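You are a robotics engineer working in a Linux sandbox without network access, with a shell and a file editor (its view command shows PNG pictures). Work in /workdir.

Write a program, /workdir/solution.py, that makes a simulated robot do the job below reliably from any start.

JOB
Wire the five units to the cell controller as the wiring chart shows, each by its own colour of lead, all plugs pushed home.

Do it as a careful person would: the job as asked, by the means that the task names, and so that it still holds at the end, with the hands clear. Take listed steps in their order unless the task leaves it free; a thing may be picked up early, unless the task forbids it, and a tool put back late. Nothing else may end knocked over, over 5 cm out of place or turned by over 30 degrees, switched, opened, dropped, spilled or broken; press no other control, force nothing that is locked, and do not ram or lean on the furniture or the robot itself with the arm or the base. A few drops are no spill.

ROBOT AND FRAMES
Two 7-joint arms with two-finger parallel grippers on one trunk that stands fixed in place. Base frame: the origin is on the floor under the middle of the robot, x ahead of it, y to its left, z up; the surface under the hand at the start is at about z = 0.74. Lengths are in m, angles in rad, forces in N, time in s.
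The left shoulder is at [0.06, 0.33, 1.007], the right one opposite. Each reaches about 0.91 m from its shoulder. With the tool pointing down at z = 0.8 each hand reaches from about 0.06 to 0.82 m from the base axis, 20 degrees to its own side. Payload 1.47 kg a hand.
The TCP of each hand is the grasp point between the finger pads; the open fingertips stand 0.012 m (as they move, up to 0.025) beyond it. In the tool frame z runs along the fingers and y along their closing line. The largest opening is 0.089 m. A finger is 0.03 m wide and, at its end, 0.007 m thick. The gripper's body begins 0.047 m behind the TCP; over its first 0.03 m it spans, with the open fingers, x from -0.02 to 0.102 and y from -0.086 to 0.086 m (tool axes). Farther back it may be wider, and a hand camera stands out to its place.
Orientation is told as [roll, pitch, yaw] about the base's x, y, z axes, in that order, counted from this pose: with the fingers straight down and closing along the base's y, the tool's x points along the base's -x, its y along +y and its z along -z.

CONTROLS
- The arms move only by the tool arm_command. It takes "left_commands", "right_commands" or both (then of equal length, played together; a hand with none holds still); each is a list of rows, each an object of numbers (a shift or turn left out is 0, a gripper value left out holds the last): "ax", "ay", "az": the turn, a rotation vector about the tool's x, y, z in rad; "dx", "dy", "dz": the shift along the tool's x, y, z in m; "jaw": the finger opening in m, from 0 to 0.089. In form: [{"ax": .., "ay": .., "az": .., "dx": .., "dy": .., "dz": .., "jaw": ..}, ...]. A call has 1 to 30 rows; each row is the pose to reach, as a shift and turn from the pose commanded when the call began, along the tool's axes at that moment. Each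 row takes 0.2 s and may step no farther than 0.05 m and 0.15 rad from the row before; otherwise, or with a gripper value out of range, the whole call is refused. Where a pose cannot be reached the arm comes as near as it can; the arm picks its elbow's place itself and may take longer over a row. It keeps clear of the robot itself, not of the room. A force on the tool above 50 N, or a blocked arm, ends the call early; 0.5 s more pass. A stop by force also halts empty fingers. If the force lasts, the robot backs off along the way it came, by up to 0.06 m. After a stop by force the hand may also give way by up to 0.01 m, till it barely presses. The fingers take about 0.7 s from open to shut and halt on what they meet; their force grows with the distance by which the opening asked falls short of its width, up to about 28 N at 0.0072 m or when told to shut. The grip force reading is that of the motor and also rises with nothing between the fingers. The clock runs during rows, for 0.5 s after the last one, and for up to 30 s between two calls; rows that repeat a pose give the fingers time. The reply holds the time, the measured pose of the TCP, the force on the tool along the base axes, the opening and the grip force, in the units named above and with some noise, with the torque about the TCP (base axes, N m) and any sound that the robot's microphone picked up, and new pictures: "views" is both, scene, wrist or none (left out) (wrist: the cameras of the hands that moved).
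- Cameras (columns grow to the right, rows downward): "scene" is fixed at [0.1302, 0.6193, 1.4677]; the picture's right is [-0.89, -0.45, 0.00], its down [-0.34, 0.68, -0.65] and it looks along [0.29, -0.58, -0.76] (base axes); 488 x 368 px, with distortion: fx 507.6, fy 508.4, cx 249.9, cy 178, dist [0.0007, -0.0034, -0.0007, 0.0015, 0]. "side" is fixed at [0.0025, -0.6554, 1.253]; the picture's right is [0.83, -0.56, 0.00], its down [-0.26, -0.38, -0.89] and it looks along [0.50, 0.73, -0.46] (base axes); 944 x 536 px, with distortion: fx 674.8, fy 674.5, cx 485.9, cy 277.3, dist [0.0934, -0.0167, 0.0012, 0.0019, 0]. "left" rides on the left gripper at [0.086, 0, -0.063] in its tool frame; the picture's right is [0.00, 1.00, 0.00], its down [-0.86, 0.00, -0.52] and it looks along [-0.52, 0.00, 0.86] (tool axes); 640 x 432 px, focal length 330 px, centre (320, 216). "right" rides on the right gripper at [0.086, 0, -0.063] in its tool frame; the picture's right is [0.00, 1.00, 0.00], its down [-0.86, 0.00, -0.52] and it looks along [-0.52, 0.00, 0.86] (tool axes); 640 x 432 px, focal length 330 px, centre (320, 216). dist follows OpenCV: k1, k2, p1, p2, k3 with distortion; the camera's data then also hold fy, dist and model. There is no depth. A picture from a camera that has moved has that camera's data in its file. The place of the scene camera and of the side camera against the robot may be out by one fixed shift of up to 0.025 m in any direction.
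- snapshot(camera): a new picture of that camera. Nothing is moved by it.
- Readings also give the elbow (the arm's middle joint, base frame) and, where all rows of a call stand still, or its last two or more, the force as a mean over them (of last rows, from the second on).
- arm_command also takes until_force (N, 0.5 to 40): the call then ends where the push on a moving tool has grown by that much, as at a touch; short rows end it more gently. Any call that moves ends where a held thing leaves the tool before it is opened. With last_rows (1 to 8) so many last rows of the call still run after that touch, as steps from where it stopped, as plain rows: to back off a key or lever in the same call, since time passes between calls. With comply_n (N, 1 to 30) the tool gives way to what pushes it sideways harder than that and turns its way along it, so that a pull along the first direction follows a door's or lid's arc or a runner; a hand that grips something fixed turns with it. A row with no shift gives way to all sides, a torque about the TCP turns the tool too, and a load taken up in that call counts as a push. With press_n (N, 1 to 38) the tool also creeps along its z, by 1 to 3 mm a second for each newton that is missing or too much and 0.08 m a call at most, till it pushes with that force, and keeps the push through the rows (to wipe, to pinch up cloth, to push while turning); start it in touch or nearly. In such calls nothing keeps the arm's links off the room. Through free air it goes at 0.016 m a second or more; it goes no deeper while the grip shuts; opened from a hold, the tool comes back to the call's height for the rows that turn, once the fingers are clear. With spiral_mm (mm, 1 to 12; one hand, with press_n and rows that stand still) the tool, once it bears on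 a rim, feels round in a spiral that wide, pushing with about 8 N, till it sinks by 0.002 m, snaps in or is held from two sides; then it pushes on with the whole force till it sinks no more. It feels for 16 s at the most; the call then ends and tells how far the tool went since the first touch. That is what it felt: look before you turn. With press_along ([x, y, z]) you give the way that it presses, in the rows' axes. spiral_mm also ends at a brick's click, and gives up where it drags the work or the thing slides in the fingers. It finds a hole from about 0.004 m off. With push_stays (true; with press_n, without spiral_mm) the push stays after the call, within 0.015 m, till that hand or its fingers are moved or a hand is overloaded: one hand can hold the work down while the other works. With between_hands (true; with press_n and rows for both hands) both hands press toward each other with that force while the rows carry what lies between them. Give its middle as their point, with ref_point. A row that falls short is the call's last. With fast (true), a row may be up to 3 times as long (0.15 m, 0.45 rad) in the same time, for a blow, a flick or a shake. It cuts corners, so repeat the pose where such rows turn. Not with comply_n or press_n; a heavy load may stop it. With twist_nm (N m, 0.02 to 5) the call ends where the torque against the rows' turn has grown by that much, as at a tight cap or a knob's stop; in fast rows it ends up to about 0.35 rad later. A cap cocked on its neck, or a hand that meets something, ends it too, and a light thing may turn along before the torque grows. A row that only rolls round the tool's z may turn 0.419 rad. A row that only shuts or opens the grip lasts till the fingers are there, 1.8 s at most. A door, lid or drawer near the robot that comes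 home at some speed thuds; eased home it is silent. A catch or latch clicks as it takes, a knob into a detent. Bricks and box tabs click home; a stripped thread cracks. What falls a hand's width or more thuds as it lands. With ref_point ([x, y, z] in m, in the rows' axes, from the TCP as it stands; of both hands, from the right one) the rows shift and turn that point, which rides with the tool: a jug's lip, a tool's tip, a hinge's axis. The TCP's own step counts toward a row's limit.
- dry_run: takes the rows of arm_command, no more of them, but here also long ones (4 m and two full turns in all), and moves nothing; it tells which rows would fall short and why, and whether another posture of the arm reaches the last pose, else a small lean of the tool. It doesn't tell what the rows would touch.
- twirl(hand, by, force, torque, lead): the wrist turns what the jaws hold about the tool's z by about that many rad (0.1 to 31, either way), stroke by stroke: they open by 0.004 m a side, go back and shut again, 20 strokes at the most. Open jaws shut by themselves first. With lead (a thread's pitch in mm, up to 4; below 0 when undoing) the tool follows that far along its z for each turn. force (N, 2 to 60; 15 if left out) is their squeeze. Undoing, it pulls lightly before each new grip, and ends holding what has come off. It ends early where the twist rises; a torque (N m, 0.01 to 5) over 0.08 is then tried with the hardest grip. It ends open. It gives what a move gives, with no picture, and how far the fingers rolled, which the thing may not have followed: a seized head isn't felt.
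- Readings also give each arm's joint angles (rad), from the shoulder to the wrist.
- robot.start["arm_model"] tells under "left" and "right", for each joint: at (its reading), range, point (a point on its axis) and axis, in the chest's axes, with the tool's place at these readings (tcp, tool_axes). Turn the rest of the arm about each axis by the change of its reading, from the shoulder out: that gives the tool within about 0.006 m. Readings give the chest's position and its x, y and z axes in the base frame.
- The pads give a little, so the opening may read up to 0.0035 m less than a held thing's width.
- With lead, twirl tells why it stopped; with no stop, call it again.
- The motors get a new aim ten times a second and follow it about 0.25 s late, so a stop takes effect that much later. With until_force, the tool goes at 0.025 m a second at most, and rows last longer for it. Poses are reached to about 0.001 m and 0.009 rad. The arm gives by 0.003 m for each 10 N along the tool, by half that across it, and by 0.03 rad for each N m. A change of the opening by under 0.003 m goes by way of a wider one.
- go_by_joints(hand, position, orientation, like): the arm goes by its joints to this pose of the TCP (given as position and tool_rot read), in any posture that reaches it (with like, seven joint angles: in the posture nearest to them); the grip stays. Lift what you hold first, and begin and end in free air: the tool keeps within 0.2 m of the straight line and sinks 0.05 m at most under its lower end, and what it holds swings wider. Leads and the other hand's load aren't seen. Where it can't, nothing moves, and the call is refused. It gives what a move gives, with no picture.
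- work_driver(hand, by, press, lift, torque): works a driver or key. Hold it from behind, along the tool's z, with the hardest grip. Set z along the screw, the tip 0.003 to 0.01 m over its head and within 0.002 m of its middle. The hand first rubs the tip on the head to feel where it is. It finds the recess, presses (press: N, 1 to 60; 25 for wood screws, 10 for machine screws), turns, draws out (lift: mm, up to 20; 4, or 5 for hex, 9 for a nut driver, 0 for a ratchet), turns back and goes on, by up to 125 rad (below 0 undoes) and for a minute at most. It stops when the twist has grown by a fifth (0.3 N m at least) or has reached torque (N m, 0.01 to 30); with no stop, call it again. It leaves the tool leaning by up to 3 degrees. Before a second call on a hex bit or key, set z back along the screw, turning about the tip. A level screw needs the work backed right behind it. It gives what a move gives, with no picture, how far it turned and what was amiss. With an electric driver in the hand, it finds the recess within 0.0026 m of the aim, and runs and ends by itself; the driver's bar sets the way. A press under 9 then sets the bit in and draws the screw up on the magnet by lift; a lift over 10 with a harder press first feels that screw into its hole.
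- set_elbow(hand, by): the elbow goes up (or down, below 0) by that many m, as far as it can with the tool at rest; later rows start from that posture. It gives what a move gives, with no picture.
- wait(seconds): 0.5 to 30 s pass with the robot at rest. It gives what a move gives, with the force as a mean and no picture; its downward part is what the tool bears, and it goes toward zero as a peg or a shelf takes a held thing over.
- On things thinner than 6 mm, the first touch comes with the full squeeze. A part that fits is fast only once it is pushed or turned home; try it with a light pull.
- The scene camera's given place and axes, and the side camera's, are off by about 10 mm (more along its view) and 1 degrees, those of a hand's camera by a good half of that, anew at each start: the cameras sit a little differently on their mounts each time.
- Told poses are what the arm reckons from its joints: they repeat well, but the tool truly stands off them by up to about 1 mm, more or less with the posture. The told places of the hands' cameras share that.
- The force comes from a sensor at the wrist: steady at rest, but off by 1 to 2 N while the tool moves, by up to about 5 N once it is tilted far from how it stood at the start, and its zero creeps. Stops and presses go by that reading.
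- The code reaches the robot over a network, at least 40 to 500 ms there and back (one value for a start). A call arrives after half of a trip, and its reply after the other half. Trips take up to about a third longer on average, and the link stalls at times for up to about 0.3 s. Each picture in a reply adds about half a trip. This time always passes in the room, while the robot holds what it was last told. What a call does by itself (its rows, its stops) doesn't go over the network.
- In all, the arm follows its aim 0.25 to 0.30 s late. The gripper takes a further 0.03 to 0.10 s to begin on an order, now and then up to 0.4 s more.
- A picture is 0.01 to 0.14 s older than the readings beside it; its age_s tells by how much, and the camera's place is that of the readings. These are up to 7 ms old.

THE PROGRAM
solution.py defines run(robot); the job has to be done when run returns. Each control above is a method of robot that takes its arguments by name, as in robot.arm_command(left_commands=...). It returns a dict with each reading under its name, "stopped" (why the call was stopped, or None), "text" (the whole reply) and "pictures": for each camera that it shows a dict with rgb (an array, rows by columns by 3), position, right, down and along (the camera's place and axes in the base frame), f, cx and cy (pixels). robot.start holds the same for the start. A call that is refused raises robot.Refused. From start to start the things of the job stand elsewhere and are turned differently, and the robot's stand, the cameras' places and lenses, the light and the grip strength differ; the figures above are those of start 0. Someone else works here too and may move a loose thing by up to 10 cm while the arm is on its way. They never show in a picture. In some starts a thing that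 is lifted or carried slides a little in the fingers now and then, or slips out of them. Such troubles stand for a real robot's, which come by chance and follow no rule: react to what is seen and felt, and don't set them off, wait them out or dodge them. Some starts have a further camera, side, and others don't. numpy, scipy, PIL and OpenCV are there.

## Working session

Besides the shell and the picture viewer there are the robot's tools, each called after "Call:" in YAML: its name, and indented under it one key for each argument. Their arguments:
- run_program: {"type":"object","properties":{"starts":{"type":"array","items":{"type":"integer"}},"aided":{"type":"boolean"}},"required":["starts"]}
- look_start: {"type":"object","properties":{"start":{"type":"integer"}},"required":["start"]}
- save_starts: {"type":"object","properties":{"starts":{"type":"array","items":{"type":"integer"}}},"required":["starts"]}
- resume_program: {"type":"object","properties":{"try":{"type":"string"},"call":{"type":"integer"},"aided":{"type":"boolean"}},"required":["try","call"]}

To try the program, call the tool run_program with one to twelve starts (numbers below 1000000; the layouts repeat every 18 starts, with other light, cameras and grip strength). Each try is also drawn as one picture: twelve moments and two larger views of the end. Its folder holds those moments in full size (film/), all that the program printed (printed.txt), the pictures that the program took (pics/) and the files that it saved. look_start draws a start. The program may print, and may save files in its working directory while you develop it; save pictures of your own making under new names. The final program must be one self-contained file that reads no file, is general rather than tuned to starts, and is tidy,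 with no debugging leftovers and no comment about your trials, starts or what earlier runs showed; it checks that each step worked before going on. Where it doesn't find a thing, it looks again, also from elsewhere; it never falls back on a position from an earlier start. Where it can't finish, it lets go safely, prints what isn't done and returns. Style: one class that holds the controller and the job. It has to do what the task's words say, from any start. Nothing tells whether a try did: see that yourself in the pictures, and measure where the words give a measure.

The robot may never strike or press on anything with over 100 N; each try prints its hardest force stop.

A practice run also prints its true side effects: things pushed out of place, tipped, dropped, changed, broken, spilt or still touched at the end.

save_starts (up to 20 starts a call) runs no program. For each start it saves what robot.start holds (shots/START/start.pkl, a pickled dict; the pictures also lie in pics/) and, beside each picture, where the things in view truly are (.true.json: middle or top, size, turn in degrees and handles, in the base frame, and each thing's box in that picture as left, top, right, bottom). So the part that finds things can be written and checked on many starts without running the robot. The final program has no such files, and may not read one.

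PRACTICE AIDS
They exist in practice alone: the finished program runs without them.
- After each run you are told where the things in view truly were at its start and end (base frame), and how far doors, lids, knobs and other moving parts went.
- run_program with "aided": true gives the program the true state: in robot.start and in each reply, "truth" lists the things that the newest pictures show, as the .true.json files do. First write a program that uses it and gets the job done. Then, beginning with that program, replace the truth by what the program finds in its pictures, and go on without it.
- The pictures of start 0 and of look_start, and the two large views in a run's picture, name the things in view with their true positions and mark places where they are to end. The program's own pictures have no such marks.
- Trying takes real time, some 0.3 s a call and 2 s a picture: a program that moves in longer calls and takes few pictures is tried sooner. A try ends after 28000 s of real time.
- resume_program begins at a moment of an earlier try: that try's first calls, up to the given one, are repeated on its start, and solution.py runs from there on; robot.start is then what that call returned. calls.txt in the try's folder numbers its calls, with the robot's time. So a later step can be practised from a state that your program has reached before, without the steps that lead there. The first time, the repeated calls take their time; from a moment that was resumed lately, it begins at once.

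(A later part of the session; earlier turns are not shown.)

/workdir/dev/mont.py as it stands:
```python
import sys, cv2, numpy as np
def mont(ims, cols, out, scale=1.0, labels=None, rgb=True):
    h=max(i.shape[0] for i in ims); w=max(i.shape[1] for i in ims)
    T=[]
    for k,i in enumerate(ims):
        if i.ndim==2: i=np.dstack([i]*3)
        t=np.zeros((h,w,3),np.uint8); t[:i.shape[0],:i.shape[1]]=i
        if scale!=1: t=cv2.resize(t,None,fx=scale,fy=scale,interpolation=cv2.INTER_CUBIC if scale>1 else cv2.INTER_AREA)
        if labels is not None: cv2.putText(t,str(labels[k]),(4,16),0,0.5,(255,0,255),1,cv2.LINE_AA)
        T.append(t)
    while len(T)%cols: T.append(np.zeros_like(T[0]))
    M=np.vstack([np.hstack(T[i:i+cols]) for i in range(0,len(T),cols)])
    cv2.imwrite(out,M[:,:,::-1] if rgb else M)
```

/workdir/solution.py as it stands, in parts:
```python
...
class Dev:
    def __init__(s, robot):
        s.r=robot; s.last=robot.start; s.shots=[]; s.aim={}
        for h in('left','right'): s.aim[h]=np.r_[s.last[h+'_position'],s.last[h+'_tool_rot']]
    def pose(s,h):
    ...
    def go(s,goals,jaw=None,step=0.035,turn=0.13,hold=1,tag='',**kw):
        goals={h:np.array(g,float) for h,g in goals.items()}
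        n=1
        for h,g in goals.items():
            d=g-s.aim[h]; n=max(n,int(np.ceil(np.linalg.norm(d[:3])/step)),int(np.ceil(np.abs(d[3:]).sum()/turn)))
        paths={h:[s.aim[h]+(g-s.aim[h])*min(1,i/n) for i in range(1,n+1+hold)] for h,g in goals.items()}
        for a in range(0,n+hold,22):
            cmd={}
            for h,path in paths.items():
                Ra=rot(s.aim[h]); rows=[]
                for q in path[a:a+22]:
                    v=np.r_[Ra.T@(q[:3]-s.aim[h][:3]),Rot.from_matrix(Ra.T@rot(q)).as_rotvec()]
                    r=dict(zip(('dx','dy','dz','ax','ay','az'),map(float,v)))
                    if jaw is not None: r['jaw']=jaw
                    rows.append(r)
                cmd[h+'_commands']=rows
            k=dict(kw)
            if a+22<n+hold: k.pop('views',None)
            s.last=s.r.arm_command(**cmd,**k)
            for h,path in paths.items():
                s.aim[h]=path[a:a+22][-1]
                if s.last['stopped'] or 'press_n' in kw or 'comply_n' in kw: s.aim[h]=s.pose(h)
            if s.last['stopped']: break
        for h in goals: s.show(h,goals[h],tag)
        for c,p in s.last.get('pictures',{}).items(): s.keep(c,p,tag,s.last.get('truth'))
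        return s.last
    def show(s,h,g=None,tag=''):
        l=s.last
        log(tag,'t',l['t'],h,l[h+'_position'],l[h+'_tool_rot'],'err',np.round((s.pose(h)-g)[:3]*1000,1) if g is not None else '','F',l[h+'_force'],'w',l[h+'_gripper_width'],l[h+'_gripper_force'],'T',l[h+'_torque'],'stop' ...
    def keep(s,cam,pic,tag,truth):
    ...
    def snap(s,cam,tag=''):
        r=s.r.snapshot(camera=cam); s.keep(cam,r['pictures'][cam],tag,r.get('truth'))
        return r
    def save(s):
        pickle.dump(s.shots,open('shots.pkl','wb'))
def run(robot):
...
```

View /workdir/tmp/a.png

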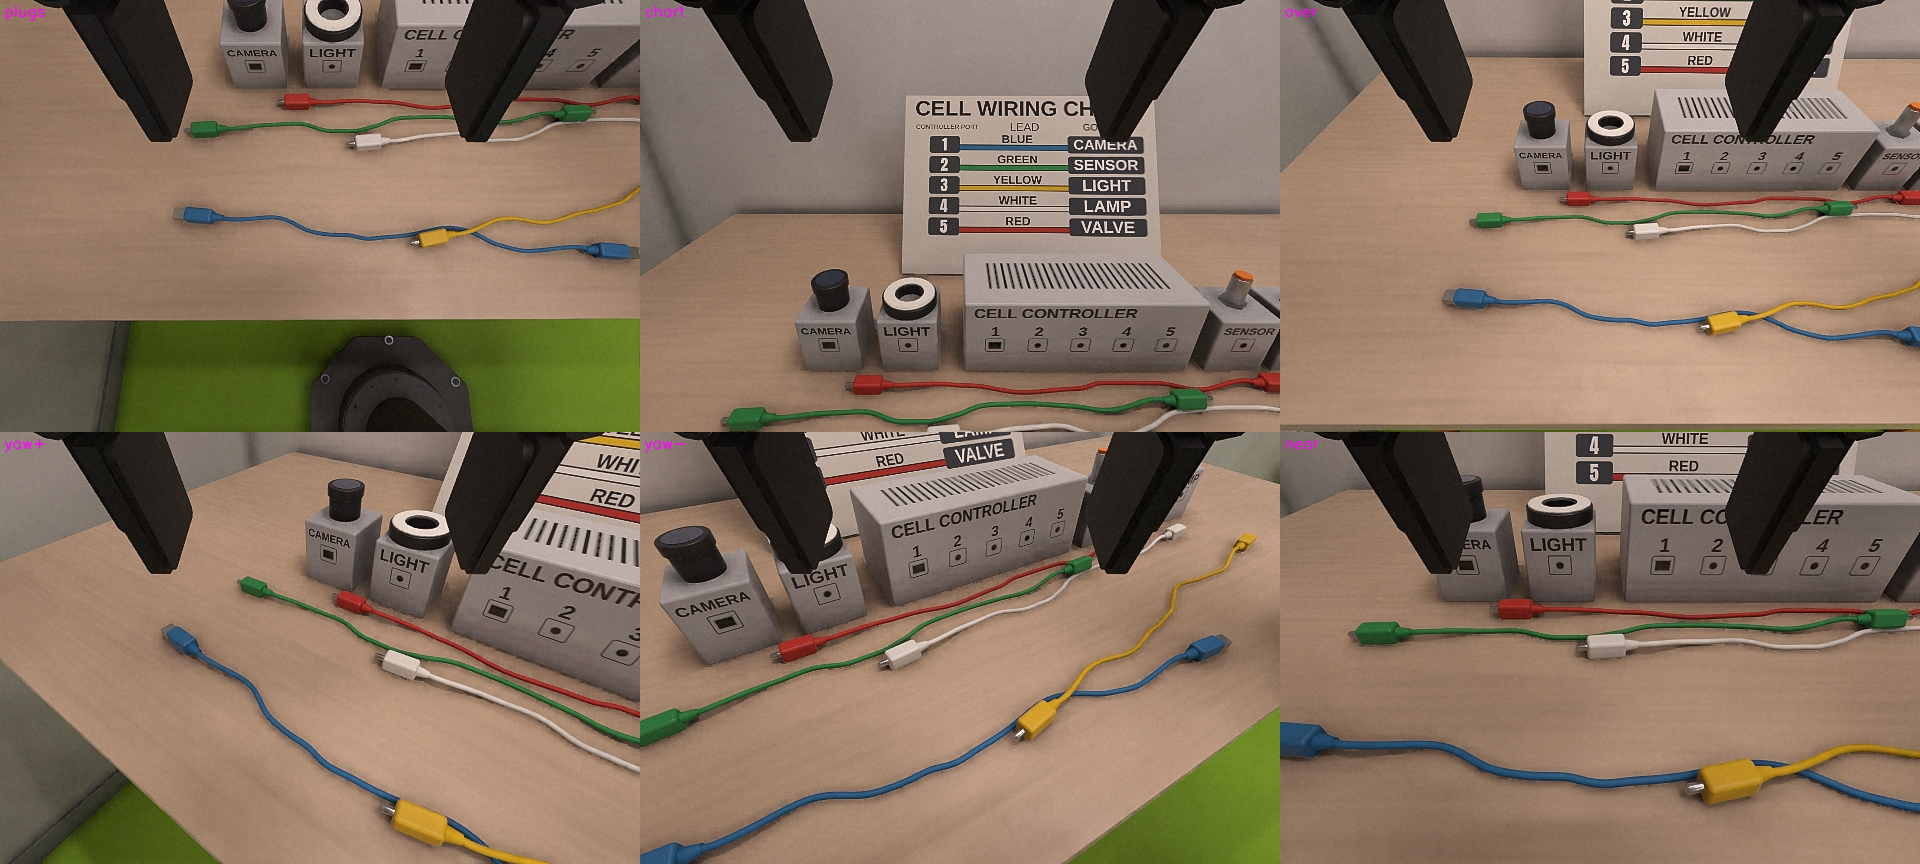

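```bash
mkdir -p /workdir/src; cd /workdir/src
cat > 0_head.py <<'EOF'
"""Wire five units to the cell controller as the wiring chart shows."""
import functools
from types import SimpleNamespace as Record

import cv2
import numpy as np
from scipy import ndimage
from scipy.optimize import least_squares, linear_sum_assignment
from scipy.spatial.transform import Rotation

# A hand's pose is [x, y, z, roll, pitch, yaw] of the point between its fingertips.
HANDS = {"left": 1, "right": -1}
TIP = 0.0245                    # fingertips beyond the TCP, with the jaws nearly shut
WRIST = 0.2715                  # wrist behind the fingertips
SHOULDER = np.array([0.06, 0.33, 1.007])
REACH = (0.19, 0.715)           # wrist from shoulder
POSTURE = {"left": [0.66, -0.32, -0.28, 2.23, 0.01, 1.45, -2.74],
           "right": [0.98, -0.37, -0.55, 2.23, -0.08, 1.46, -2.65]}
OPEN, AROUND, SHUT = 0.089, 0.027, 0.0

TABLE = 0.74
SOCKET_Z = TABLE + 0.04
CARRY_Z = TABLE + 0.085
LEAD_SPAN = 0.43                # from plug to plug, stretched out
PLUG_HALF = np.array([0.015, 0.0075, 0.0075])
PIN = 0.0095
UP = np.array([0.0, 0.0, 1.0])


def turn(roll, pitch, yaw):
    return Rotation.from_euler("xyz", [roll, pitch, yaw]).as_matrix()


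def tool_axes(pose):
    return turn(*pose[3:]) * [-1, 1, -1]


def shifted(pose, x=0.0, y=0.0, z=0.0):
    return pose + [x, y, z, 0, 0, 0]


def project(view, points):
    """Pixel coordinates of points given in the base frame."""
    seen = (points - view.at) @ view.axes
    return view.f * seen[..., :2] / np.maximum(seen[..., 2:], 1e-3) + view.centre


def cast(view, pixels, axis, value):
    """Where the rays through pixels meet the plane on which that coordinate has that value."""
    flat = (np.asarray(pixels, float) - view.centre) / view.f
    rays = np.concatenate([flat, np.ones_like(flat[..., :1])], -1) @ view.axes.T
    return view.at + rays * ((value - view.at[axis]) / rays[..., axis, None])


def sample(image, pixels):
    pixels = pixels.astype(np.float32)
    return cv2.remap(image, pixels[..., 0], pixels[..., 1], cv2.INTER_LINEAR,
                     borderMode=cv2.BORDER_REPLICATE)


def in_frame(view, pixels):
    height, width = view.rgb.shape[:2]
    return ((pixels >= 0) & (pixels <= [width - 1, height - 1])).all(-1)


def face_grid(half_width, half_height, step):
    """Offsets that cover a patch of a box's front, as the robot reads it."""
    across, down = round(half_width / step), round(half_height / step)
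    z, y = np.mgrid[down:-down - 1:-1, across:-across - 1:-1] * step
    return np.dstack([0 * y, y, z])


@functools.lru_cache(None)
def socket_stencil(flat, blur_across, blur_down):
    """A socket's hole and printed outline at 0.5 mm a pixel; the blurs are in 0.1 mm."""
    down, across = np.abs(np.mgrid[-118:119, -128:129]) * 0.1
    hole = (across < 6.7) & (down < 4.7) if flat else np.hypot(across, down) < 3.25
    outline = np.abs(np.maximum(across - 10.3, down - 9.1)) < 0.3
    drawn = 1 - np.maximum(hole, 0.8 * outline).astype(np.float32)
    return cv2.GaussianBlur(drawn, (0, 0), blur_across, sigmaY=blur_down)[3::5, 3::5].copy()


def match_socket(view, near, slack=0.004):
    """The best match of a socket on the upright plane through a point, or None."""
    step = 0.0005
    pixels = project(view, near + face_grid(0.0125 + slack, 0.0115 + slack, step))
    if not in_frame(view, pixels[[0, 0, -1, -1], [0, -1, 0, -1]]).all():
        return None
    patch = sample(view.grey, pixels)
    middle = np.array(patch.shape) // 2
    spans = [np.linalg.norm(pixels[tuple(middle + d)] - pixels[tuple(middle)]) for d in ([0, 1], [1, 0])]
    blurs = [int(np.clip(round(3.5 / span), 1, 30)) for span in spans]
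    best = None
    for flat in (False, True):
        scores = cv2.matchTemplate(patch, socket_stencil(flat, *blurs), cv2.TM_CCOEFF_NORMED)
        _, score, _, (i, j) = cv2.minMaxLoc(scores)
        if 0 < min(i, j) and max(i, j) < len(scores) - 1 and (best is None or score > best.score):
            offset = [k - len(scores) // 2 + (a - c) / (2 * (a - 2 * b + c) - 1e-9)
                      for k, (a, b, c) in ((i, scores[j, i - 1:i + 2]), (j, scores[j - 1:j + 2, i]))]
            best = Record(score=score, flat=flat, at=near - step * np.r_[0, offset])
    return best if best and best.score > 0.78 else None


def find_sockets(view):
    """All sockets that a view shows, placed at the height of the row."""
    bright = np.log(view.grey + 8)
    found = []
    for size in (1.3, 2.6, 5.0):
        spot = cv2.GaussianBlur(bright, (0, 0), 2 * size) - cv2.GaussianBlur(bright, (0, 0), size)
        peaks = np.argwhere((spot == cv2.dilate(spot, np.ones((7, 7)))) & (spot > 0.06))
        for point in cast(view, peaks[:, ::-1], 2, SOCKET_Z):
            if view.at[0] + 0.05 < point[0] < 0.8 and abs(point[1]) < 0.8:
                found.append(match_socket(view, point))
    kept = []
    for socket in sorted(filter(None, found), key=lambda s: -s.score):
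        socket.pixel = project(view, socket.at)
        socket.at = cast(view, socket.pixel, 2, SOCKET_Z)
        if all(np.linalg.norm(socket.at - other.at) > 0.015 for other in kept):
            kept.append(socket)
    return kept


EOF
cat > 2_motion.py <<'EOF'
class Wiring:
    """The controller of both arms, and the job."""

    def __init__(self, robot):
        self.robot = robot
        self.state = robot.start
        self.aim = {hand: np.zeros(6) for hand in HANDS}
        self.aim = {hand: self.pose(hand) for hand in HANDS}
        self.mount = {hand: np.zeros(6) for hand in HANDS}
        self.held = {}
        self.sockets = []
        self.leads = []

    # ---------------------------------------------------------------- moving

    def pose(self, hand):
        """The measured pose of a hand."""
        pose = np.r_[self.state[hand + "_position"], self.state[hand + "_tool_rot"]]
        pose[:3] += TIP * tool_axes(pose)[:, 2]
        pose[5] += 2 * np.pi * round((self.aim[hand][5] - pose[5]) / (2 * np.pi))
        return pose

    def force(self, hand):
        return np.array(self.state[hand + "_force"], float)

    def rows(self, hand, path, jaw=None):
        """Poses as rows, which count from the pose that is commanded now."""
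        start = tool_axes(self.aim[hand])
        rows = []
        for pose in path:
            axes = tool_axes(pose)
            shift = start.T @ (pose[:3] - self.aim[hand][:3] - TIP * (axes - start)[:, 2])
            values = np.r_[shift, Rotation.from_matrix(start.T @ axes).as_rotvec()]
            rows.append(dict(zip(("dx", "dy", "dz", "ax", "ay", "az"), values.tolist())))
            if jaw is not None:
                rows[-1]["jaw"] = jaw
        return rows

    def move(self, goals, jaw=None, touch=None, step=0.04, rest=0):
        """Move hands straight to their goals, stopping at a touch of that force. True if they arrive."""
        ways = {hand: np.asarray(goal, float) - self.aim[hand] for hand, goal in goals.items()}
        count = int(max(max(np.linalg.norm(way[:3]) / step, np.abs(way[3:]).sum() / 0.14)
                        for way in ways.values())) + 1
        shares = np.minimum(np.arange(1, count + rest + 1) / count, 1)[:, None]
        paths = {hand: self.aim[hand] + shares * way for hand, way in ways.items()}
        options = {"until_force": touch} if touch else {}
        for first in range(0, len(shares), 21):
            parts = {hand: path[first:first + 21] for hand, path in paths.items()}
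            rows = {hand + "_commands": self.rows(hand, part, jaw) for hand, part in parts.items()}
            self.state = self.robot.arm_command(**rows, **options)
            arrived = not self.state["stopped"]
            for hand, part in parts.items():
                miss = self.pose(hand) - part[-1]
                off = max(np.linalg.norm(miss[:3]) / 0.003, np.abs(miss[3:]).max() / 0.02)
                self.aim[hand] = self.pose(hand) if self.state["stopped"] or off > 1 else part[-1]
                arrived &= off < 3
            if not arrived:
                return False
        return True

    def settle(self, hand, goal, **options):
        """Move a hand in free air, then take out what its pose is still off by."""
        arrived = self.move({hand: goal}, rest=1, **options)
        miss = self.pose(hand) - goal
        if arrived and (np.abs(miss[:3]).max() > 0.0007 or np.abs(miss[3:]).max() > 0.01):
            self.aim[hand] = self.pose(hand)
            arrived = self.move({hand: goal}, rest=1)
        return arrived

    def grip(self, hand, jaw):
        """Set a hand's jaws, and tell their opening."""
        self.move({hand: self.aim[hand]}, jaw=jaw, rest=1)
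        return self.state[hand + "_gripper_width"]

    def reaches(self, hand, path):
        """Whether the arm can go through these poses, from where it is."""
        poses = [self.aim[hand]]
        for goal in path:
            count = int(np.abs(goal - poses[-1])[3:].sum() / 0.7) + 1
            poses += list(np.linspace(poses[-1], goal, count + 1)[1:])
        try:
            reply = self.robot.dry_run(**{hand + "_commands": self.rows(hand, poses[1:])})
        except self.robot.Refused:
            return False
        return "every row is in reach" in reply["text"]

    def unwind(self, hand):
        """Bring a raised hand to its home, in the posture from which it can turn outward."""
        home = np.array([0.36, 0.22 * HANDS[hand], 1.02, 0, 0, 0])
        try:
            self.state = self.robot.go_by_joints(hand=hand, position=home[:3].tolist(),
                                                 orientation=[0.0, 0.0, 0.0], like=POSTURE[hand])
        except self.robot.Refused:
            return
        self.aim[hand] = home
        self.aim[hand] = self.pose(hand)

    # --------------------------------------------------------------- cameras

    def view(self, hand):
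        """A new picture from a hand's camera."""
        picture = self.robot.snapshot(camera=hand)["pictures"][hand]
        rgb = np.ascontiguousarray(picture["rgb"])
        view = Record(hand=hand, rgb=rgb, grey=cv2.cvtColor(rgb, cv2.COLOR_RGB2GRAY).astype(np.float32),
                      f=picture["f"], centre=np.array([picture["cx"], picture["cy"]]) - 0.5,
                      told_at=np.array(picture["position"]), pose=self.pose(hand),
                      told_axes=np.array([picture[name] for name in ("right", "down", "along")]).T)
        return self.mounted(view, self.mount[hand])

    @staticmethod
    def mounted(view, mount):
        """Place a view by how its camera sits on its mount."""
        view.at = view.told_at + view.told_axes @ mount[:3]
        view.axes = view.told_axes @ Rotation.from_rotvec(mount[3:]).as_matrix()
        return view

    def views_from(self, stations, origin=(0.0, 0.0), hands=tuple(HANDS)):
        """Pictures from poses given for the left hand, counted from an origin; the right mirrors them."""
        views = []
        for station in stations:
            goals = {hand: shifted(np.array(station) * [1, HANDS[hand], 1, HANDS[hand], 1, HANDS[hand]], *origin)
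                     for hand in hands}
            if not self.move(goals, jaw=OPEN, rest=1):
                for hand, goal in goals.items():
                    self.move({hand: goal}, rest=1)
            views += [self.view(hand) for hand in hands]
        return views

EOF
cat > 3_survey.py <<'EOF'
    # ---------------------------------------------------------------- survey

    def survey(self):
        """Find the sockets, and with their help how the cameras sit on their mounts."""
        views = self.views_from([(0.40, 0.14, 1.03, 0, -0.6, 0), (0.32, 0.22, 0.97, 0, -0.2, 0)])
        seen = np.array([socket.at for view in views for socket in find_sockets(view)])
        origin = np.median(seen[:, 0]), (seen[:, 1].min() + seen[:, 1].max()) / 2
        views += self.views_from([(-0.10, 0.15, 0.90, 0, -0.25, 0.6), (-0.10, 0.19, 0.90, 0, -0.25, -0.4),
                                  (-0.09, 0.13, 0.87, 0, -0.4, 0), (-0.09, 0.24, 0.87, 0, -0.4, 0)], origin)
        self.adjust(views)
        return views

    def adjust(self, views):
        """Fit the sockets' places and the cameras' mounts to all sightings together."""
        groups = []
        for view in views:
            for socket in find_sockets(view):
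                socket.view = view
                gaps = [np.linalg.norm((socket.at - group[0].at) * [0.5, 1, 1]) for group in groups]
                if gaps and min(gaps) < 0.023:
                    groups[np.argmin(gaps)].append(socket)
                else:
                    groups.append([socket])
        groups = [group for group in groups if len(group) > 1]

        def misfit(values):
            mounts = dict(zip(HANDS, values[:12].reshape(2, 6)))
            places = values[12:].reshape(-1, 3)
            for view in views:
                self.mounted(view, mounts[view.hand])
            errors = [project(socket.view, place) - socket.pixel
                      for group, place in zip(groups, places) for socket in group]
            return np.r_[np.ravel(errors), values[:12] * np.tile([60] * 3 + [30] * 3, 2),
                         (places[:, 2] - SOCKET_Z) * 300]

        guess = np.r_[self.mount["left"], self.mount["right"], np.ravel([group[0].at for group in groups])]
        values = least_squares(misfit, guess, loss="soft_l1", f_scale=0.5).x
        misfit(values)
        self.mount = dict(zip(HANDS, values[:12].reshape(2, 6)))
        self.sockets = [Record(at=place, flat=np.mean([socket.flat for socket in group]) > 0.5, filled=False)
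                        for group, place in zip(groups, values[12:].reshape(-1, 3))]
        self.sockets.sort(key=lambda socket: -socket.at[1])
        places = np.array([socket.at for socket in self.sockets])
        self.face, self.middle = np.median(places[:, 0]), places[[0, -1], 1].mean()

EOF
cat > devbase.py <<'EOF'


# ======================= DEV =======================
import pickle, time as _time
_LOG = open('log.txt', 'w')
def log(*a):
    print(*[np.round(x, 4).tolist() if isinstance(x, np.ndarray) else (round(x, 4) if isinstance(x, float) else x) for x in a], file=_LOG, flush=True)
class Spy:
    def __init__(s, robot):
        s._r = robot; s.start = robot.start; s.Refused = robot.Refused; s.truth = {}; s.n = 0; s.t = 0; s.last_truth=None
    def __getattr__(s, name):
        f = getattr(s._r, name)
        def call(**kw):
            s.n += 1
            try: r = f(**kw)
            except s.Refused as e:
                log('   #%d' % s.n, name, 'REFUSED', str(e)[:200]); raise
            if r.get('truth'): s.last_truth = r['truth']
            if name == 'snapshot': return r
            if name == 'dry_run':
                log('   #%d dry' % s.n, r['text'][:230].replace('\n', ' ')); return r
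            s.t = r['t']
            hs = [h for h in HANDS if h + '_commands' in kw or kw.get('hand') == h] or list(HANDS)
            o = {k: v for k, v in kw.items() if not k.endswith('_commands') and k not in ('like', 'position', 'orientation')}
            ex = {k: v for k, v in r.items() if not k.startswith(('left', 'right', 'chest', 'stops so')) and k not in ('t', 'text', 'stopped', 'truth', 'pictures')}
            def tip(h):
                p = np.r_[r[h + '_position'], r[h + '_tool_rot']]; p[:3] += TIP * tool_axes(p)[:, 2]
                return '%s(%.4f %.4f %.4f|%.2f %.2f %.2f)F%s w%.4f j7 %.2f' % (h[0], *p, r[h + '_force'], r[h + '_gripper_width'], r[h + '_joint angles'][6])
            log('   #%d t%.1f' % (s.n, r['t']), ' '.join(tip(h) for h in hs), o or '', (r['stopped'] or '')[:100], ex or '')
            return r
        return call
class DevBase(Wiring):
    def __init__(s, robot):
        s.shots = []; s.tag = ''
        super().__init__(Spy(robot))
    def view(s, hand):
        v = super().view(hand)
        v.truth = s.robot.last_truth; v.n = s.robot.n
        ok, png = cv2.imencode('.png', v.rgb)
        s.shots.append(dict(tag=s.tag, n=v.n, hand=hand, png=png, f=v.f, centre=v.centre, told_at=v.told_at, told_axes=v.told_axes, pose=v.pose, truth=v.truth, jaw=s.state[hand + '_gripper_width']))
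        return v
    def save(s):
        pickle.dump(dict(shots=s.shots, mount=s.mount, sockets=[(k.at, k.flat) for k in s.sockets]), open('shots.pkl', 'wb'))
EOF
cat > exp1.py <<'EOF'
LOOK=[(-0.05,0.14,0.95,0,0.5,0),(-0.14,0.33,0.97,0,0.25,0.3),(-0.23,0.16,0.93,0,-0.1,0)]
def run(robot):
    d = DevBase(robot)
    try:
        for h in HANDS: d.unwind(h)
        t=_time.process_time()
        d.tag='survey'; d.survey()
        log('cpu',_time.process_time()-t,'mount', d.mount['left']*1000, d.mount['right']*1000)
        for k in d.sockets: log(k.at, k.flat)
        d.tag='look'; d.views_from(LOOK,(d.face,d.middle))
        d.move({h:np.array([d.face-0.1,d.middle+0.3*s,0.9,0,0,0.3*s]) for h,s in HANDS.items()})
        for h,ks in (('left',[0,1,3,5,6]),('right',[2,4,7,8,9])):
            s=HANDS[h]
            d.move({'right' if s>0 else 'left':np.array([d.face-0.1,-0.5*s,0.9,0,0,-0.6*s])})
            for k in ks:
                p=np.r_[d.sockets[k].at,0,0,0]
                log(h,k,d.reaches(h,[shifted(p,-0.06,0,0.06),shifted(p,-0.04),shifted(p,-0.019)]))
            d.move({h:np.array([d.face-0.1,d.middle+0.3*s,0.9,0,0,0.3*s]) for h,s in HANDS.items()})
    finally:
        d.save()
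EOF
cat > ../build.sh <<'EOF'
#!/bin/bash
# usage: build.sh [experiment]   (no argument: the final program)
cd /workdir/src
if [ -z "$1" ]; then cat [0-8]_*.py 9_run.py > ../solution.py; else cat [0-8]_*.py devbase.py "$1" > ../solution.py; fi
cat [0-8]_*.py > ../dev/core.py
python3 -m py_compile ../solution.py && wc -l ../solution.py
EOF
chmod +x ../build.sh; ../build.sh exp1.py
```

```text
358 ../solution.py
```

Call:
run_program:
  starts: [15,4,7,11]
  aided: true

```text
start 15: the program ran to its end; ended at 50 s after 44 calls; force stops 0; side effects: none; picture: runs/008_start15/film.png
truly, at the start (base frame, m): blue lead middle [0.236, 0.075, 0.743]; blue plug middle [0.24, 0.291, 0.747], turned -1.0 degrees; blue plug middle [0.231, -0.142, 0.747], turned 179.0 degrees; yellow lead middle [0.29, 0.036, 0.743]; yellow plug middle [0.297, 0.251, 0.747], turned -1.0 degrees; yellow plug middle [0.286, -0.179, 0.747], turned 178.0 degrees; green lead middle [0.325, 0.203, 0.743]; green plug middle [0.332, 0.417, 0.747], turned -3.0 degrees; green plug middle [0.342, -0.011, 0.747], turned -170.0 degrees; red lead middle [0.425, 0.181, 0.743]; red plug middle [0.435, 0.396, 0.747], turned -3.0 degrees; red plug middle [0.414, -0.033, 0.747], turned 177.0 degrees; white lead middle [0.374, 0.016, 0.743]; white plug middle [0.407, 0.228, 0.747], turned -9.0 degrees; white plug middle [0.341, -0.196, 0.747], turned 171.0 degrees; wiring chart middle [0.756, 0.103, 0.873], turned -94.0 degrees
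truly, at the end (base frame, m): blue lead middle [0.236, 0.075, 0.743]; blue plug middle [0.24, 0.291, 0.747], turned -1.0 degrees; blue plug middle [0.231, -0.142, 0.747], turned 179.0 degrees; yellow lead middle [0.29, 0.036, 0.743]; yellow plug middle [0.297, 0.251, 0.747], turned -1.0 degrees; yellow plug middle [0.286, -0.179, 0.747], turned 178.0 degrees; green lead middle [0.325, 0.203, 0.743]; green plug middle [0.332, 0.417, 0.747], turned -3.0 degrees; green plug middle [0.342, -0.011, 0.747], turned -170.0 degrees; red lead middle [0.425, 0.181, 0.743]; red plug middle [0.435, 0.396, 0.747], turned -3.0 degrees; red plug middle [0.414, -0.033, 0.747], turned 177.0 degrees; white lead middle [0.374, 0.016, 0.743]; white plug middle [0.407, 0.228, 0.747], turned -9.0 degrees; white plug middle [0.341, -0.196, 0.747], turned 171.0 degrees

start 4: the program ran to its end; ended at 59 s after 44 calls; force stops 0; side effects: none; picture: runs/008_start4/film.png
truly, at the start (base frame, m): blue lead middle [0.324, -0.003, 0.743]; blue plug middle [0.331, 0.214, 0.747], turned -2.0 degrees; blue plug middle [0.317, -0.219, 0.747], turned 178.0 degrees; yellow lead middle [0.364, -0.012, 0.743]; yellow plug middle [0.368, 0.203, 0.747], turned -1.0 degrees; yellow plug middle [0.36, -0.226, 0.747], turned 179.0 degrees; green lead middle [0.53, 0.087, 0.743]; green plug middle [0.522, 0.302, 0.747], turned 2.0 degrees; green plug middle [0.539, -0.127, 0.747], turned -178.0 degrees; red lead middle [0.486, -0.132, 0.743]; red plug middle [0.419, 0.072, 0.747], turned 23.0 degrees; red plug middle [0.53, -0.342, 0.747], turned -170.0 degrees; white lead middle [0.488, -0.018, 0.743]; white plug middle [0.439, 0.191, 0.747], turned 14.0 degrees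; white plug middle [0.542, -0.226, 0.747], turned -166.0 degrees; wiring chart middle [0.822, 0.072, 0.873], turned -86.0 degrees
truly, at the end (base frame, m): blue lead middle [0.324, -0.003, 0.743]; blue plug middle [0.331, 0.214, 0.747], turned -2.0 degrees; blue plug middle [0.317, -0.219, 0.747], turned 178.0 degrees; yellow lead middle [0.364, -0.012, 0.743]; yellow plug middle [0.368, 0.203, 0.747], turned -1.0 degrees; yellow plug middle [0.36, -0.226, 0.747], turned 179.0 degrees; green lead middle [0.53, 0.087, 0.743]; green plug middle [0.522, 0.302, 0.747], turned 2.0 degrees; green plug middle [0.539, -0.127, 0.747], turned -178.0 degrees; red lead middle [0.486, -0.132, 0.743]; red plug middle [0.419, 0.072, 0.747], turned 23.0 degrees; red plug middle [0.53, -0.342, 0.747], turned -170.0 degrees; white lead middle [0.488, -0.018, 0.743]; white plug middle [0.439, 0.191, 0.747], turned 14.0 degrees; white plug middle [0.542, -0.226, 0.747], turned -166.0 degrees; wiring chart middle [0.822, 0.072, 0.873], turned -86.0 degrees

start 7: the program ran to its end; ended at 61 s after 44 calls; force stops 0; side effects: none; picture: runs/008_start7/film.png
truly, at the start (base frame, m): blue lead middle [0.209, -0.017, 0.743]; blue plug middle [0.209, 0.2, 0.747], turned 0.0 degrees; blue plug middle [0.208, -0.233, 0.747], turned 180.0 degrees; yellow lead middle [0.252, -0.038, 0.743]; yellow plug middle [0.263, 0.177, 0.747], turned -3.0 degrees; yellow plug middle [0.241, -0.252, 0.747], turned 177.0 degrees; green lead middle [0.312, 0.063, 0.743]; green plug middle [0.319, 0.277, 0.747], turned -2.0 degrees; green plug middle [0.305, -0.152, 0.747], turned 178.0 degrees; red lead middle [0.34, -0.134, 0.743]; red plug middle [0.356, 0.08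, 0.747], turned -4.0 degrees; red plug middle [0.325, -0.348, 0.747], turned 176.0 degrees; white lead middle [0.4, 0.059, 0.743]; white plug middle [0.389, 0.273, 0.747], turned 3.0 degrees; white plug middle [0.411, -0.156, 0.747], turned -177.0 degrees
truly, at the end (base frame, m): blue lead middle [0.209, -0.017, 0.743]; blue plug middle [0.209, 0.2, 0.747], turned 0.0 degrees; blue plug middle [0.208, -0.233, 0.747], turned 180.0 degrees; yellow lead middle [0.252, -0.038, 0.743]; yellow plug middle [0.263, 0.177, 0.747], turned -3.0 degrees; yellow plug middle [0.241, -0.252, 0.747], turned 177.0 degrees; green lead middle [0.312, 0.063, 0.743]; green plug middle [0.319, 0.277, 0.747], turned -2.0 degrees; green plug middle [0.305, -0.152, 0.747], turned 178.0 degrees; red lead middle [0.34, -0.134, 0.743]; red plug middle [0.356, 0.08, 0.747], turned -4.0 degrees; red plug middle [0.325, -0.348, 0.747], turned 176.0 degrees; white lead middle [0.4, 0.059, 0.743]; white plug middle [0.389, 0.273, 0.747], turned 3.0 degrees; white plug middle [0.411, -0.156, 0.747], turned -177.0 degrees

start 11: the program ran to its end; ended at 58 s after 44 calls; force stops 0; side effects: none; picture: runs/008_start11/film.png
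truly, at the start (base frame, m): blue lead middle [0.296, 0.164, 0.743]; blue plug middle [0.307, 0.381, 0.747], turned 2.0 degrees; blue plug middle [0.28, -0.052, 0.747], turned 177.0 degrees; yellow lead middle [0.315, 0.083, 0.743]; yellow plug middle [0.292, 0.297, 0.747], turned 7.0 degrees; yellow plug middle [0.331, -0.132, 0.747], turned -176.0 degrees; green lead middle [0.361, 0.085, 0.743]; green plug middle [0.353, 0.3, 0.747], turned 2.0 degrees; green plug middle [0.369, -0.13, 0.747], turned -178.0 degrees; red lead middle [0.421, -0.041, 0.743]; red plug middle [0.474, 0.167, 0.747], turned -14.0 degrees; red plug middle [0.368, -0.249, 0.747], turned 166.0 degrees; white lead middle [0.483, 0.052, 0.743]; white plug middle [0.495, 0.267, 0.747], turned -3.0 degrees; white plug middle [0.472, -0.162, 0.747], turned 177.0 degrees
truly, at the end (base frame, m): blue lead middle [0.296, 0.164, 0.743]; blue plug middle [0.307, 0.381, 0.747], turned 2.0 degrees; blue plug middle [0.28, -0.052, 0.747], turned 177.0 degrees; yellow lead middle [0.315, 0.083, 0.743]; yellow plug middle [0.292, 0.297, 0.747], turned 7.0 degrees; yellow plug middle [0.331, -0.132, 0.747], turned -176.0 degrees; green lead middle [0.361, 0.085, 0.743]; green plug middle [0.353, 0.3, 0.747], turned 2.0 degrees; green plug middle [0.369, -0.13, 0.747], turned -178.0 degrees; red lead middle [0.421, -0.041, 0.743]; red plug middle [0.474, 0.167, 0.747], turned -14.0 degrees; red plug middle [0.368, -0.249, 0.747], turned 166.0 degrees; white lead middle [0.483, 0.052, 0.743]; white plug middle [0.495, 0.267, 0.747], turned -3.0 degrees; white plug middle [0.472, -0.162, 0.747], turned 177.0 degrees
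```

```bash
cd /workdir; ls runs; cut -c1-250 runs/008_start15/log.txt
```

```text
002_start1
003_start0
004_start0
004_start1
004_start10
004_start15
004_start4
004_start8
005_start0
006_start0
007_start0
008_start11
008_start15
008_start4
008_start7
   #1 t6.9 l(0.3598 0.2203 0.9953|0.00 0.00 0.00)F[-0.2, 0.1, -0.1] w0.0887 j7 -2.57 {'hand': 'left'}  
   #2 t8.3 r(0.3599 -0.2200 0.9953|0.00 -0.00 0.00)F[0.3, 0.1, 0.0] w0.0887 j7 -2.58 {'hand': 'right'}  
   #3 t10.1 l(0.4001 0.1396 1.0307|0.01 -0.60 -0.01)F[-0.8, -0.1, 0.1] w0.0887 j7 -2.15 r(0.4005 -0.1402 1.0295|-0.01 -0.59 -0.00)F[0.4, -0.6, -0.7] w0.0887 j7 -2.15   
   #6 t11.9 l(0.3205 0.2193 0.9701|-0.00 -0.20 0.00)F[-0.1, -0.3, 0.1] w0.0887 j7 -2.42 r(0.3191 -0.2201 0.9701|0.00 -0.20 0.00)F[0.2, -0.2, 0.0] w0.0887 j7 -2.42   
   #9 t16.8 l(0.3506 0.2178 0.8996|-0.00 -0.25 0.60)F[0.0, 0.3, -0.1] w0.0887 j7 -1.80 r(0.3506 -0.0820 0.8996|0.00 -0.25 -0.60)F[-0.1, -0.1, 0.2] w0.0887 j7 -1.53   
   #12 t19.4 l(0.3507 0.2580 0.9003|-0.00 -0.25 -0.40)F[-0.1, -0.3, 0.0] w0.0887 j7 -2.91 r(0.3504 -0.1216 0.8996|-0.00 -0.25 0.40)F[0.3, -0.3, -0.1] w0.0887 j7 -2.67   
   #15 t21.1 l(0.3608 0.1978 0.8696|0.00 -0.40 0.00)F[-0.1, 0.1, 0.2] w0.0887 j7 -2.19 r(0.3599 -0.0620 0.8699|0.00 -0.40 -0.00)F[0.2, -0.2, -0.2] w0.0887 j7 -1.89   
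   #18 t22.7 l(0.3605 0.3077 0.8699|0.00 -0.40 0.00)F[-0.7, -0.2, -0.2] w0.0887 j7 -2.57 r(0.3601 -0.1723 0.8703|0.00 -0.40 0.00)F[0.2, -0.5, -0.1] w0.0887 j7 -2.16   
cpu 14.0466 mount [7.6449, 3.9504, -6.791, -2.3667, -1.6278, 3.5829] [-3.2613, -0.2309, 4.9532, 0.659, 13.6126, -2.5963]
[0.4547, 0.3703, 0.7803] True
[0.4549, 0.2858, 0.7805] False
[0.4551, 0.1933, 0.7803] True
[0.4553, 0.1474, 0.7804] False
[0.4554, 0.1015, 0.7803] False
[0.4554, 0.0555, 0.7805] False
[0.4556, 0.0095, 0.7803] False
[0.456, -0.0733, 0.78] False
[0.4562, -0.1482, 0.78] False
[0.4567, -0.2233, 0.7796] False
   #21 t36.1 l(0.4056 0.2135 0.9501|-0.00 0.50 -0.00)F[-0.3, 0.2, -0.1] w0.0887 j7 -2.98 r(0.4052 -0.0664 0.9498|0.00 0.50 0.00)F[-0.7, 0.1, 0.5] w0.0887 j7 -2.74   
   #24 t38.3 l(0.3153 0.4034 0.9701|-0.00 0.25 0.30)F[-0.1, -0.1, -0.2] w0.0887 j7 -2.72 r(0.3152 -0.2566 0.9704|0.00 0.25 -0.30)F[0.1, 0.3, 0.2] w0.0887 j7 -2.48   
   #27 t40.3 l(0.2252 0.2342 0.9295|0.00 -0.10 -0.00)F[-0.4, 0.2, -0.3] w0.0887 j7 -2.40 r(0.2251 -0.0864 0.9300|-0.00 -0.10 0.00)F[0.0, -0.1, 0.2] w0.0887 j7 -2.12   
   #30 t42.3 l(0.3558 0.3738 0.9001|-0.00 -0.00 0.29)F[-0.3, 0.1, 0.1] w0.0887 j7 -2.61 r(0.3549 -0.2273 0.8999|-0.00 0.00 -0.30)F[0.0, -0.1, 0.0] w0.0887 j7 -2.36   
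   #31 t44.3 r(0.3551 -0.5010 0.9008|0.00 0.00 -0.60)F[0.6, -0.4, 0.4] w0.0887 j7 -2.72   
   #32 dry every row is in reach
left 0 True
   #33 dry every row is in reach
left 1 True
   #34 dry every row is in reach
left 3 True
   #35 dry every row is in reach
left 5 True
   #36 dry every row is in reach
left 6 True
   #37 t46.7 l(0.3557 0.3735 0.9002|-0.00 -0.00 0.29)F[0.0, 0.1, 0.0] w0.0887 j7 -2.61 r(0.3552 -0.2266 0.8998|-0.00 0.01 -0.30)F[0.2, -0.2, -0.2] w0.0887 j7 -2.36   
   #38 t48.1 l(0.3561 0.5000 0.8997|0.00 0.01 0.60)F[-0.1, -0.1, 0.1] w0.0887 j7 -2.65   
   #39 dry every row is in reach
right 2 True
   #40 dry every row is in reach
right 4 True
   #41 dry every row is in reach
right 7 True
   #42 dry every row is in reach
right 8 True
   #43 dry every row is in reach
right 9 True
   #44 t49.7 l(0.3560 0.3729 0.9004|0.00 -0.00 0.30)F[-0.2, 0.0, -0.2] w0.0887 j7 -2.61 r(0.3552 -0.2268 0.8997|-0.00 0.01 -0.30)F[0.3, -0.5, -0.1] w0.0887 j7 -2.36   
```

```bash
cd /workdir; for s in 4 7 11; do grep -v '^   #[0-9]* t\|every row' runs/008_start$s/log.txt | cut -c1-250 | tr '\n' ';'; echo; done; grep -h '#2[147] ' runs/008_start{4,7,11}/log.txt | cut -c1-200
cat > dev/ld.py <<'EOF'
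import pickle, sys, numpy as np, cv2
sys.path.insert(0,'/workdir/dev')
from core import *
from mont import mont
def load(run):
    D=pickle.load(open(f'/workdir/runs/{run}/shots.pkl','rb')); V=[]
    for s in D['shots']:
        rgb=cv2.imdecode(s['png'],1)
        v=Record(**{k:x for k,x in s.items() if k!='png'},rgb=rgb,grey=cv2.cvtColor(rgb,cv2.COLOR_RGB2GRAY).astype(np.float32))
        V.append(Wiring.mounted(v,D['mount'][v.hand]))
    return D,V
EOF
python3 -c "
import sys; sys.path.insert(0,'dev')
from ld import *
D,V=load('008_start4')
mont([v.rgb[::-1,::-1] for v in V if v.tag=='look'],2,'tmp/a.png')
"
```

```text
cpu 14.6915 mount [0.1704, 0.2691, -3.8441, -11.6574, -1.398, 2.3645] [1.7602, -0.752, 11.2941, -7.787, -13.5166, -14.4837];[0.5556, 0.22, 0.7801] True;[0.5555, 0.1362, 0.78] False;[0.5551, 0.1351, 0.7804] False;[0.5549, 0.0425, 0.7805] True;[0.5549, -0.0035, 0.7804] False;[0.5549, -0.0494, 0.7805] False;[0.555, -0.0953, 0.7804] False;[0.5549, -0.1412, 0.7804] False;[0.5551, -0.224, 0.7804] False;[0.5551, -0.2989, 0.7803] False;[0.5551, -0.3739, 0.7805] False;left 0 True;left 1 True;left 3 True;left 5 True;left 6 True;right 2 True;right 4 True;right 7 True;right 8 True;right 9 True;
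cpu 13.5038 mount [-4.8651, 2.9022, 10.3456, -1.9294, -0.3379, 2.9656] [2.0464, 0.2424, -1.3511, -1.9643, -6.7791, 8.7906];[0.4556, 0.2196, 0.7796] True;[0.4556, 0.1347, 0.7797] False;[0.4553, 0.0418, 0.7799] True;[0.4552, -0.0041, 0.78] False;[0.4551, -0.05, 0.7801] False;[0.4552, -0.0959, 0.7801] False;[0.4554, -0.1419, 0.7801] False;[0.4555, -0.2247, 0.7801] False;[0.4554, -0.2997, 0.7802] False;[0.4553, -0.3746, 0.7803] False;left 0 True;left 1 True;left 3 True;left 5 True;left 6 True;right 2 True;right 4 True;right 7 True;right 8 True;right 9 True;
cpu 13.587 mount [1.7202, -1.3405, -7.3572, -1.2603, -2.7348, -0.9728] [1.5558, -3.3482, 0.4157, 12.5277, 1.7471, 11.9774];[0.5052, 0.3193, 0.7804] True;[0.5056, 0.2342, 0.78] False;[0.5054, 0.1409, 0.78] True;[0.5053, 0.0948, 0.7802] False;[0.5052, 0.0489, 0.7802] False;[0.5052, 0.0029, 0.7803] False;[0.5051, -0.043, 0.7804] False;[0.505, -0.1258, 0.7804] False;[0.5052, -0.2004, 0.7804] False;[0.5054, -0.2752, 0.7803] False;left 0 True;left 1 True;left 3 True;left 5 True;left 6 True;right 2 True;right 4 True;right 7 True;right 8 True;right 9 True;
   #21 t37.4 l(0.5051 0.0630 0.9509|0.00 0.50 0.00)F[0.7, 0.2, 1.5] w0.0888 j7 -2.77 r(0.5056 -0.2173 0.9508|0.00 0.50 0.00)F[0.5, -0.1, 1.2] w0.0888 j7 -3.06   
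   #24 t40.5 l(0.4149 0.2530 0.9699|-0.00 0.25 0.30)F[0.5, 0.1, 0.4] w0.0888 j7 -2.67 r(0.4150 -0.4073 0.9702|0.00 0.25 -0.30)F[0.1, 0.0, 0.2] w0.0888 j7 -3.00   
   #27 t43.4 l(0.3245 0.0830 0.9299|0.00 -0.10 0.00)F[0.0, 0.3, -0.5] w0.0888 j7 -2.30 r(0.3251 -0.2371 0.9297|-0.00 -0.11 0.00)F[0.4, 0.2, 0.2] w0.0888 j7 -2.64   
   #21 t37.9 l(0.4051 0.0625 0.9496|0.00 0.50 -0.00)F[-0.2, -0.3, 0.1] w0.0887 j7 -2.73 r(0.4061 -0.2167 0.9507|0.00 0.50 0.00)F[-0.5, 0.2, 0.1] w0.0887 j7 -2.99   
   #24 t41.4 l(0.3154 0.2527 0.9699|0.00 0.25 0.30)F[-0.1, -0.1, -0.2] w0.0887 j7 -2.50 r(0.3155 -0.4074 0.9702|0.01 0.25 -0.29)F[0.0, 0.3, 0.2] w0.0887 j7 -2.73   
   #27 t44.7 l(0.2250 0.0828 0.9298|0.00 -0.10 -0.00)F[-0.1, -0.1, -0.1] w0.0887 j7 -2.14 r(0.2254 -0.2375 0.9300|0.00 -0.10 0.00)F[-0.1, -0.1, 0.0] w0.0887 j7 -2.41   
   #21 t36.9 l(0.4556 0.1614 0.9501|-0.00 0.50 0.00)F[0.1, 0.1, 0.0] w0.0888 j7 -2.97 r(0.4556 -0.1173 0.9505|0.00 0.49 0.00)F[-0.1, 0.2, -0.6] w0.0888 j7 -2.88   
   #24 t40.1 l(0.3653 0.3517 0.9691|-0.01 0.25 0.30)F[0.2, -0.1, -0.1] w0.0888 j7 -2.73 r(0.3654 -0.3074 0.9693|0.01 0.25 -0.30)F[-0.1, 0.2, -0.5] w0.0888 j7 -2.65   
   #27 t43.1 l(0.2748 0.1824 0.9298|-0.01 -0.10 -0.00)F[0.3, 0.1, 0.2] w0.0888 j7 -2.36 r(0.2753 -0.1377 0.9293|-0.00 -0.10 -0.00)F[0.2, -0.1, -0.1] w0.0888 j7 -2.28   
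```

View /workdir/tmp/a.png

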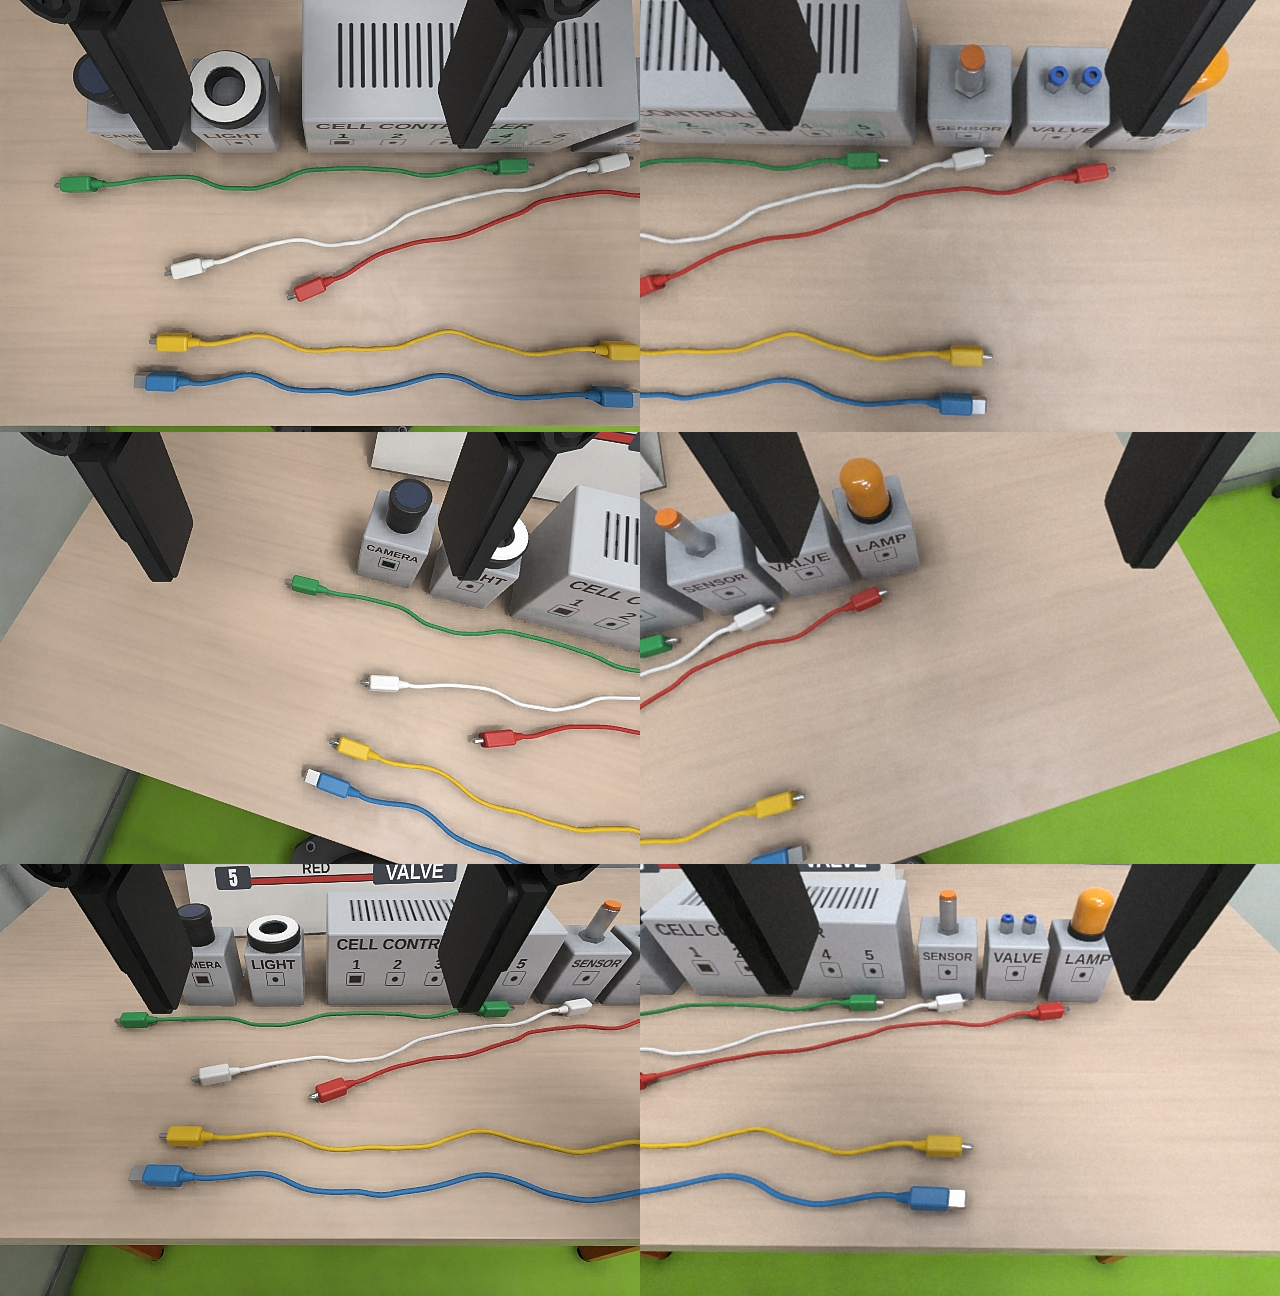

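```bash
cd /workdir; python3 - <<'EOF'
import sys; sys.path.insert(0,'dev')
from ld import *
ims=[]
for r in ('008_start4','008_start15','008_start7','008_start11'):
    D,V=load(r)
    x,y=np.mgrid[0.75:0.05:-0.002,0.9:-0.9:-0.002]
    P=np.dstack([x,y,0*x+0.74]); acc=np.zeros(x.shape+(3,)); w=np.zeros(x.shape)
    for v in V:
        if v.tag!='look': continue
        q=project(v,P); ok=in_frame(v,q); im=sample(v.rgb,q); ok&=im.max(-1)>50
        acc+=im*ok[...,None]; w+=ok
    im=(acc/np.maximum(w,1)[...,None]).astype(np.uint8)
    for yy in np.arange(-0.8,0.81,0.2): cv2.putText(im,'%.1f'%yy,(int((0.9-yy)/0.002)-12,345),0,0.4,(255,0,255)); cv2.line(im,(int((0.9-yy)/0.002),0),(int((0.9-yy)/0.002),330),(255,0,255))
    for xx in np.arange(0.1,0.7,0.1): cv2.putText(im,'%.1f'%xx,(0,int((0.75-xx)/0.002)),0,0.4,(255,0,255)); cv2.line(im,(20,int((0.75-xx)/0.002)),(900,int((0.75-xx)/0.002)),(255,0,255))
    ims.append(im)
mont(ims,2,'tmp/a.png',0.9,[4,15,7,11])
EOF
```

```text
(no output)
```

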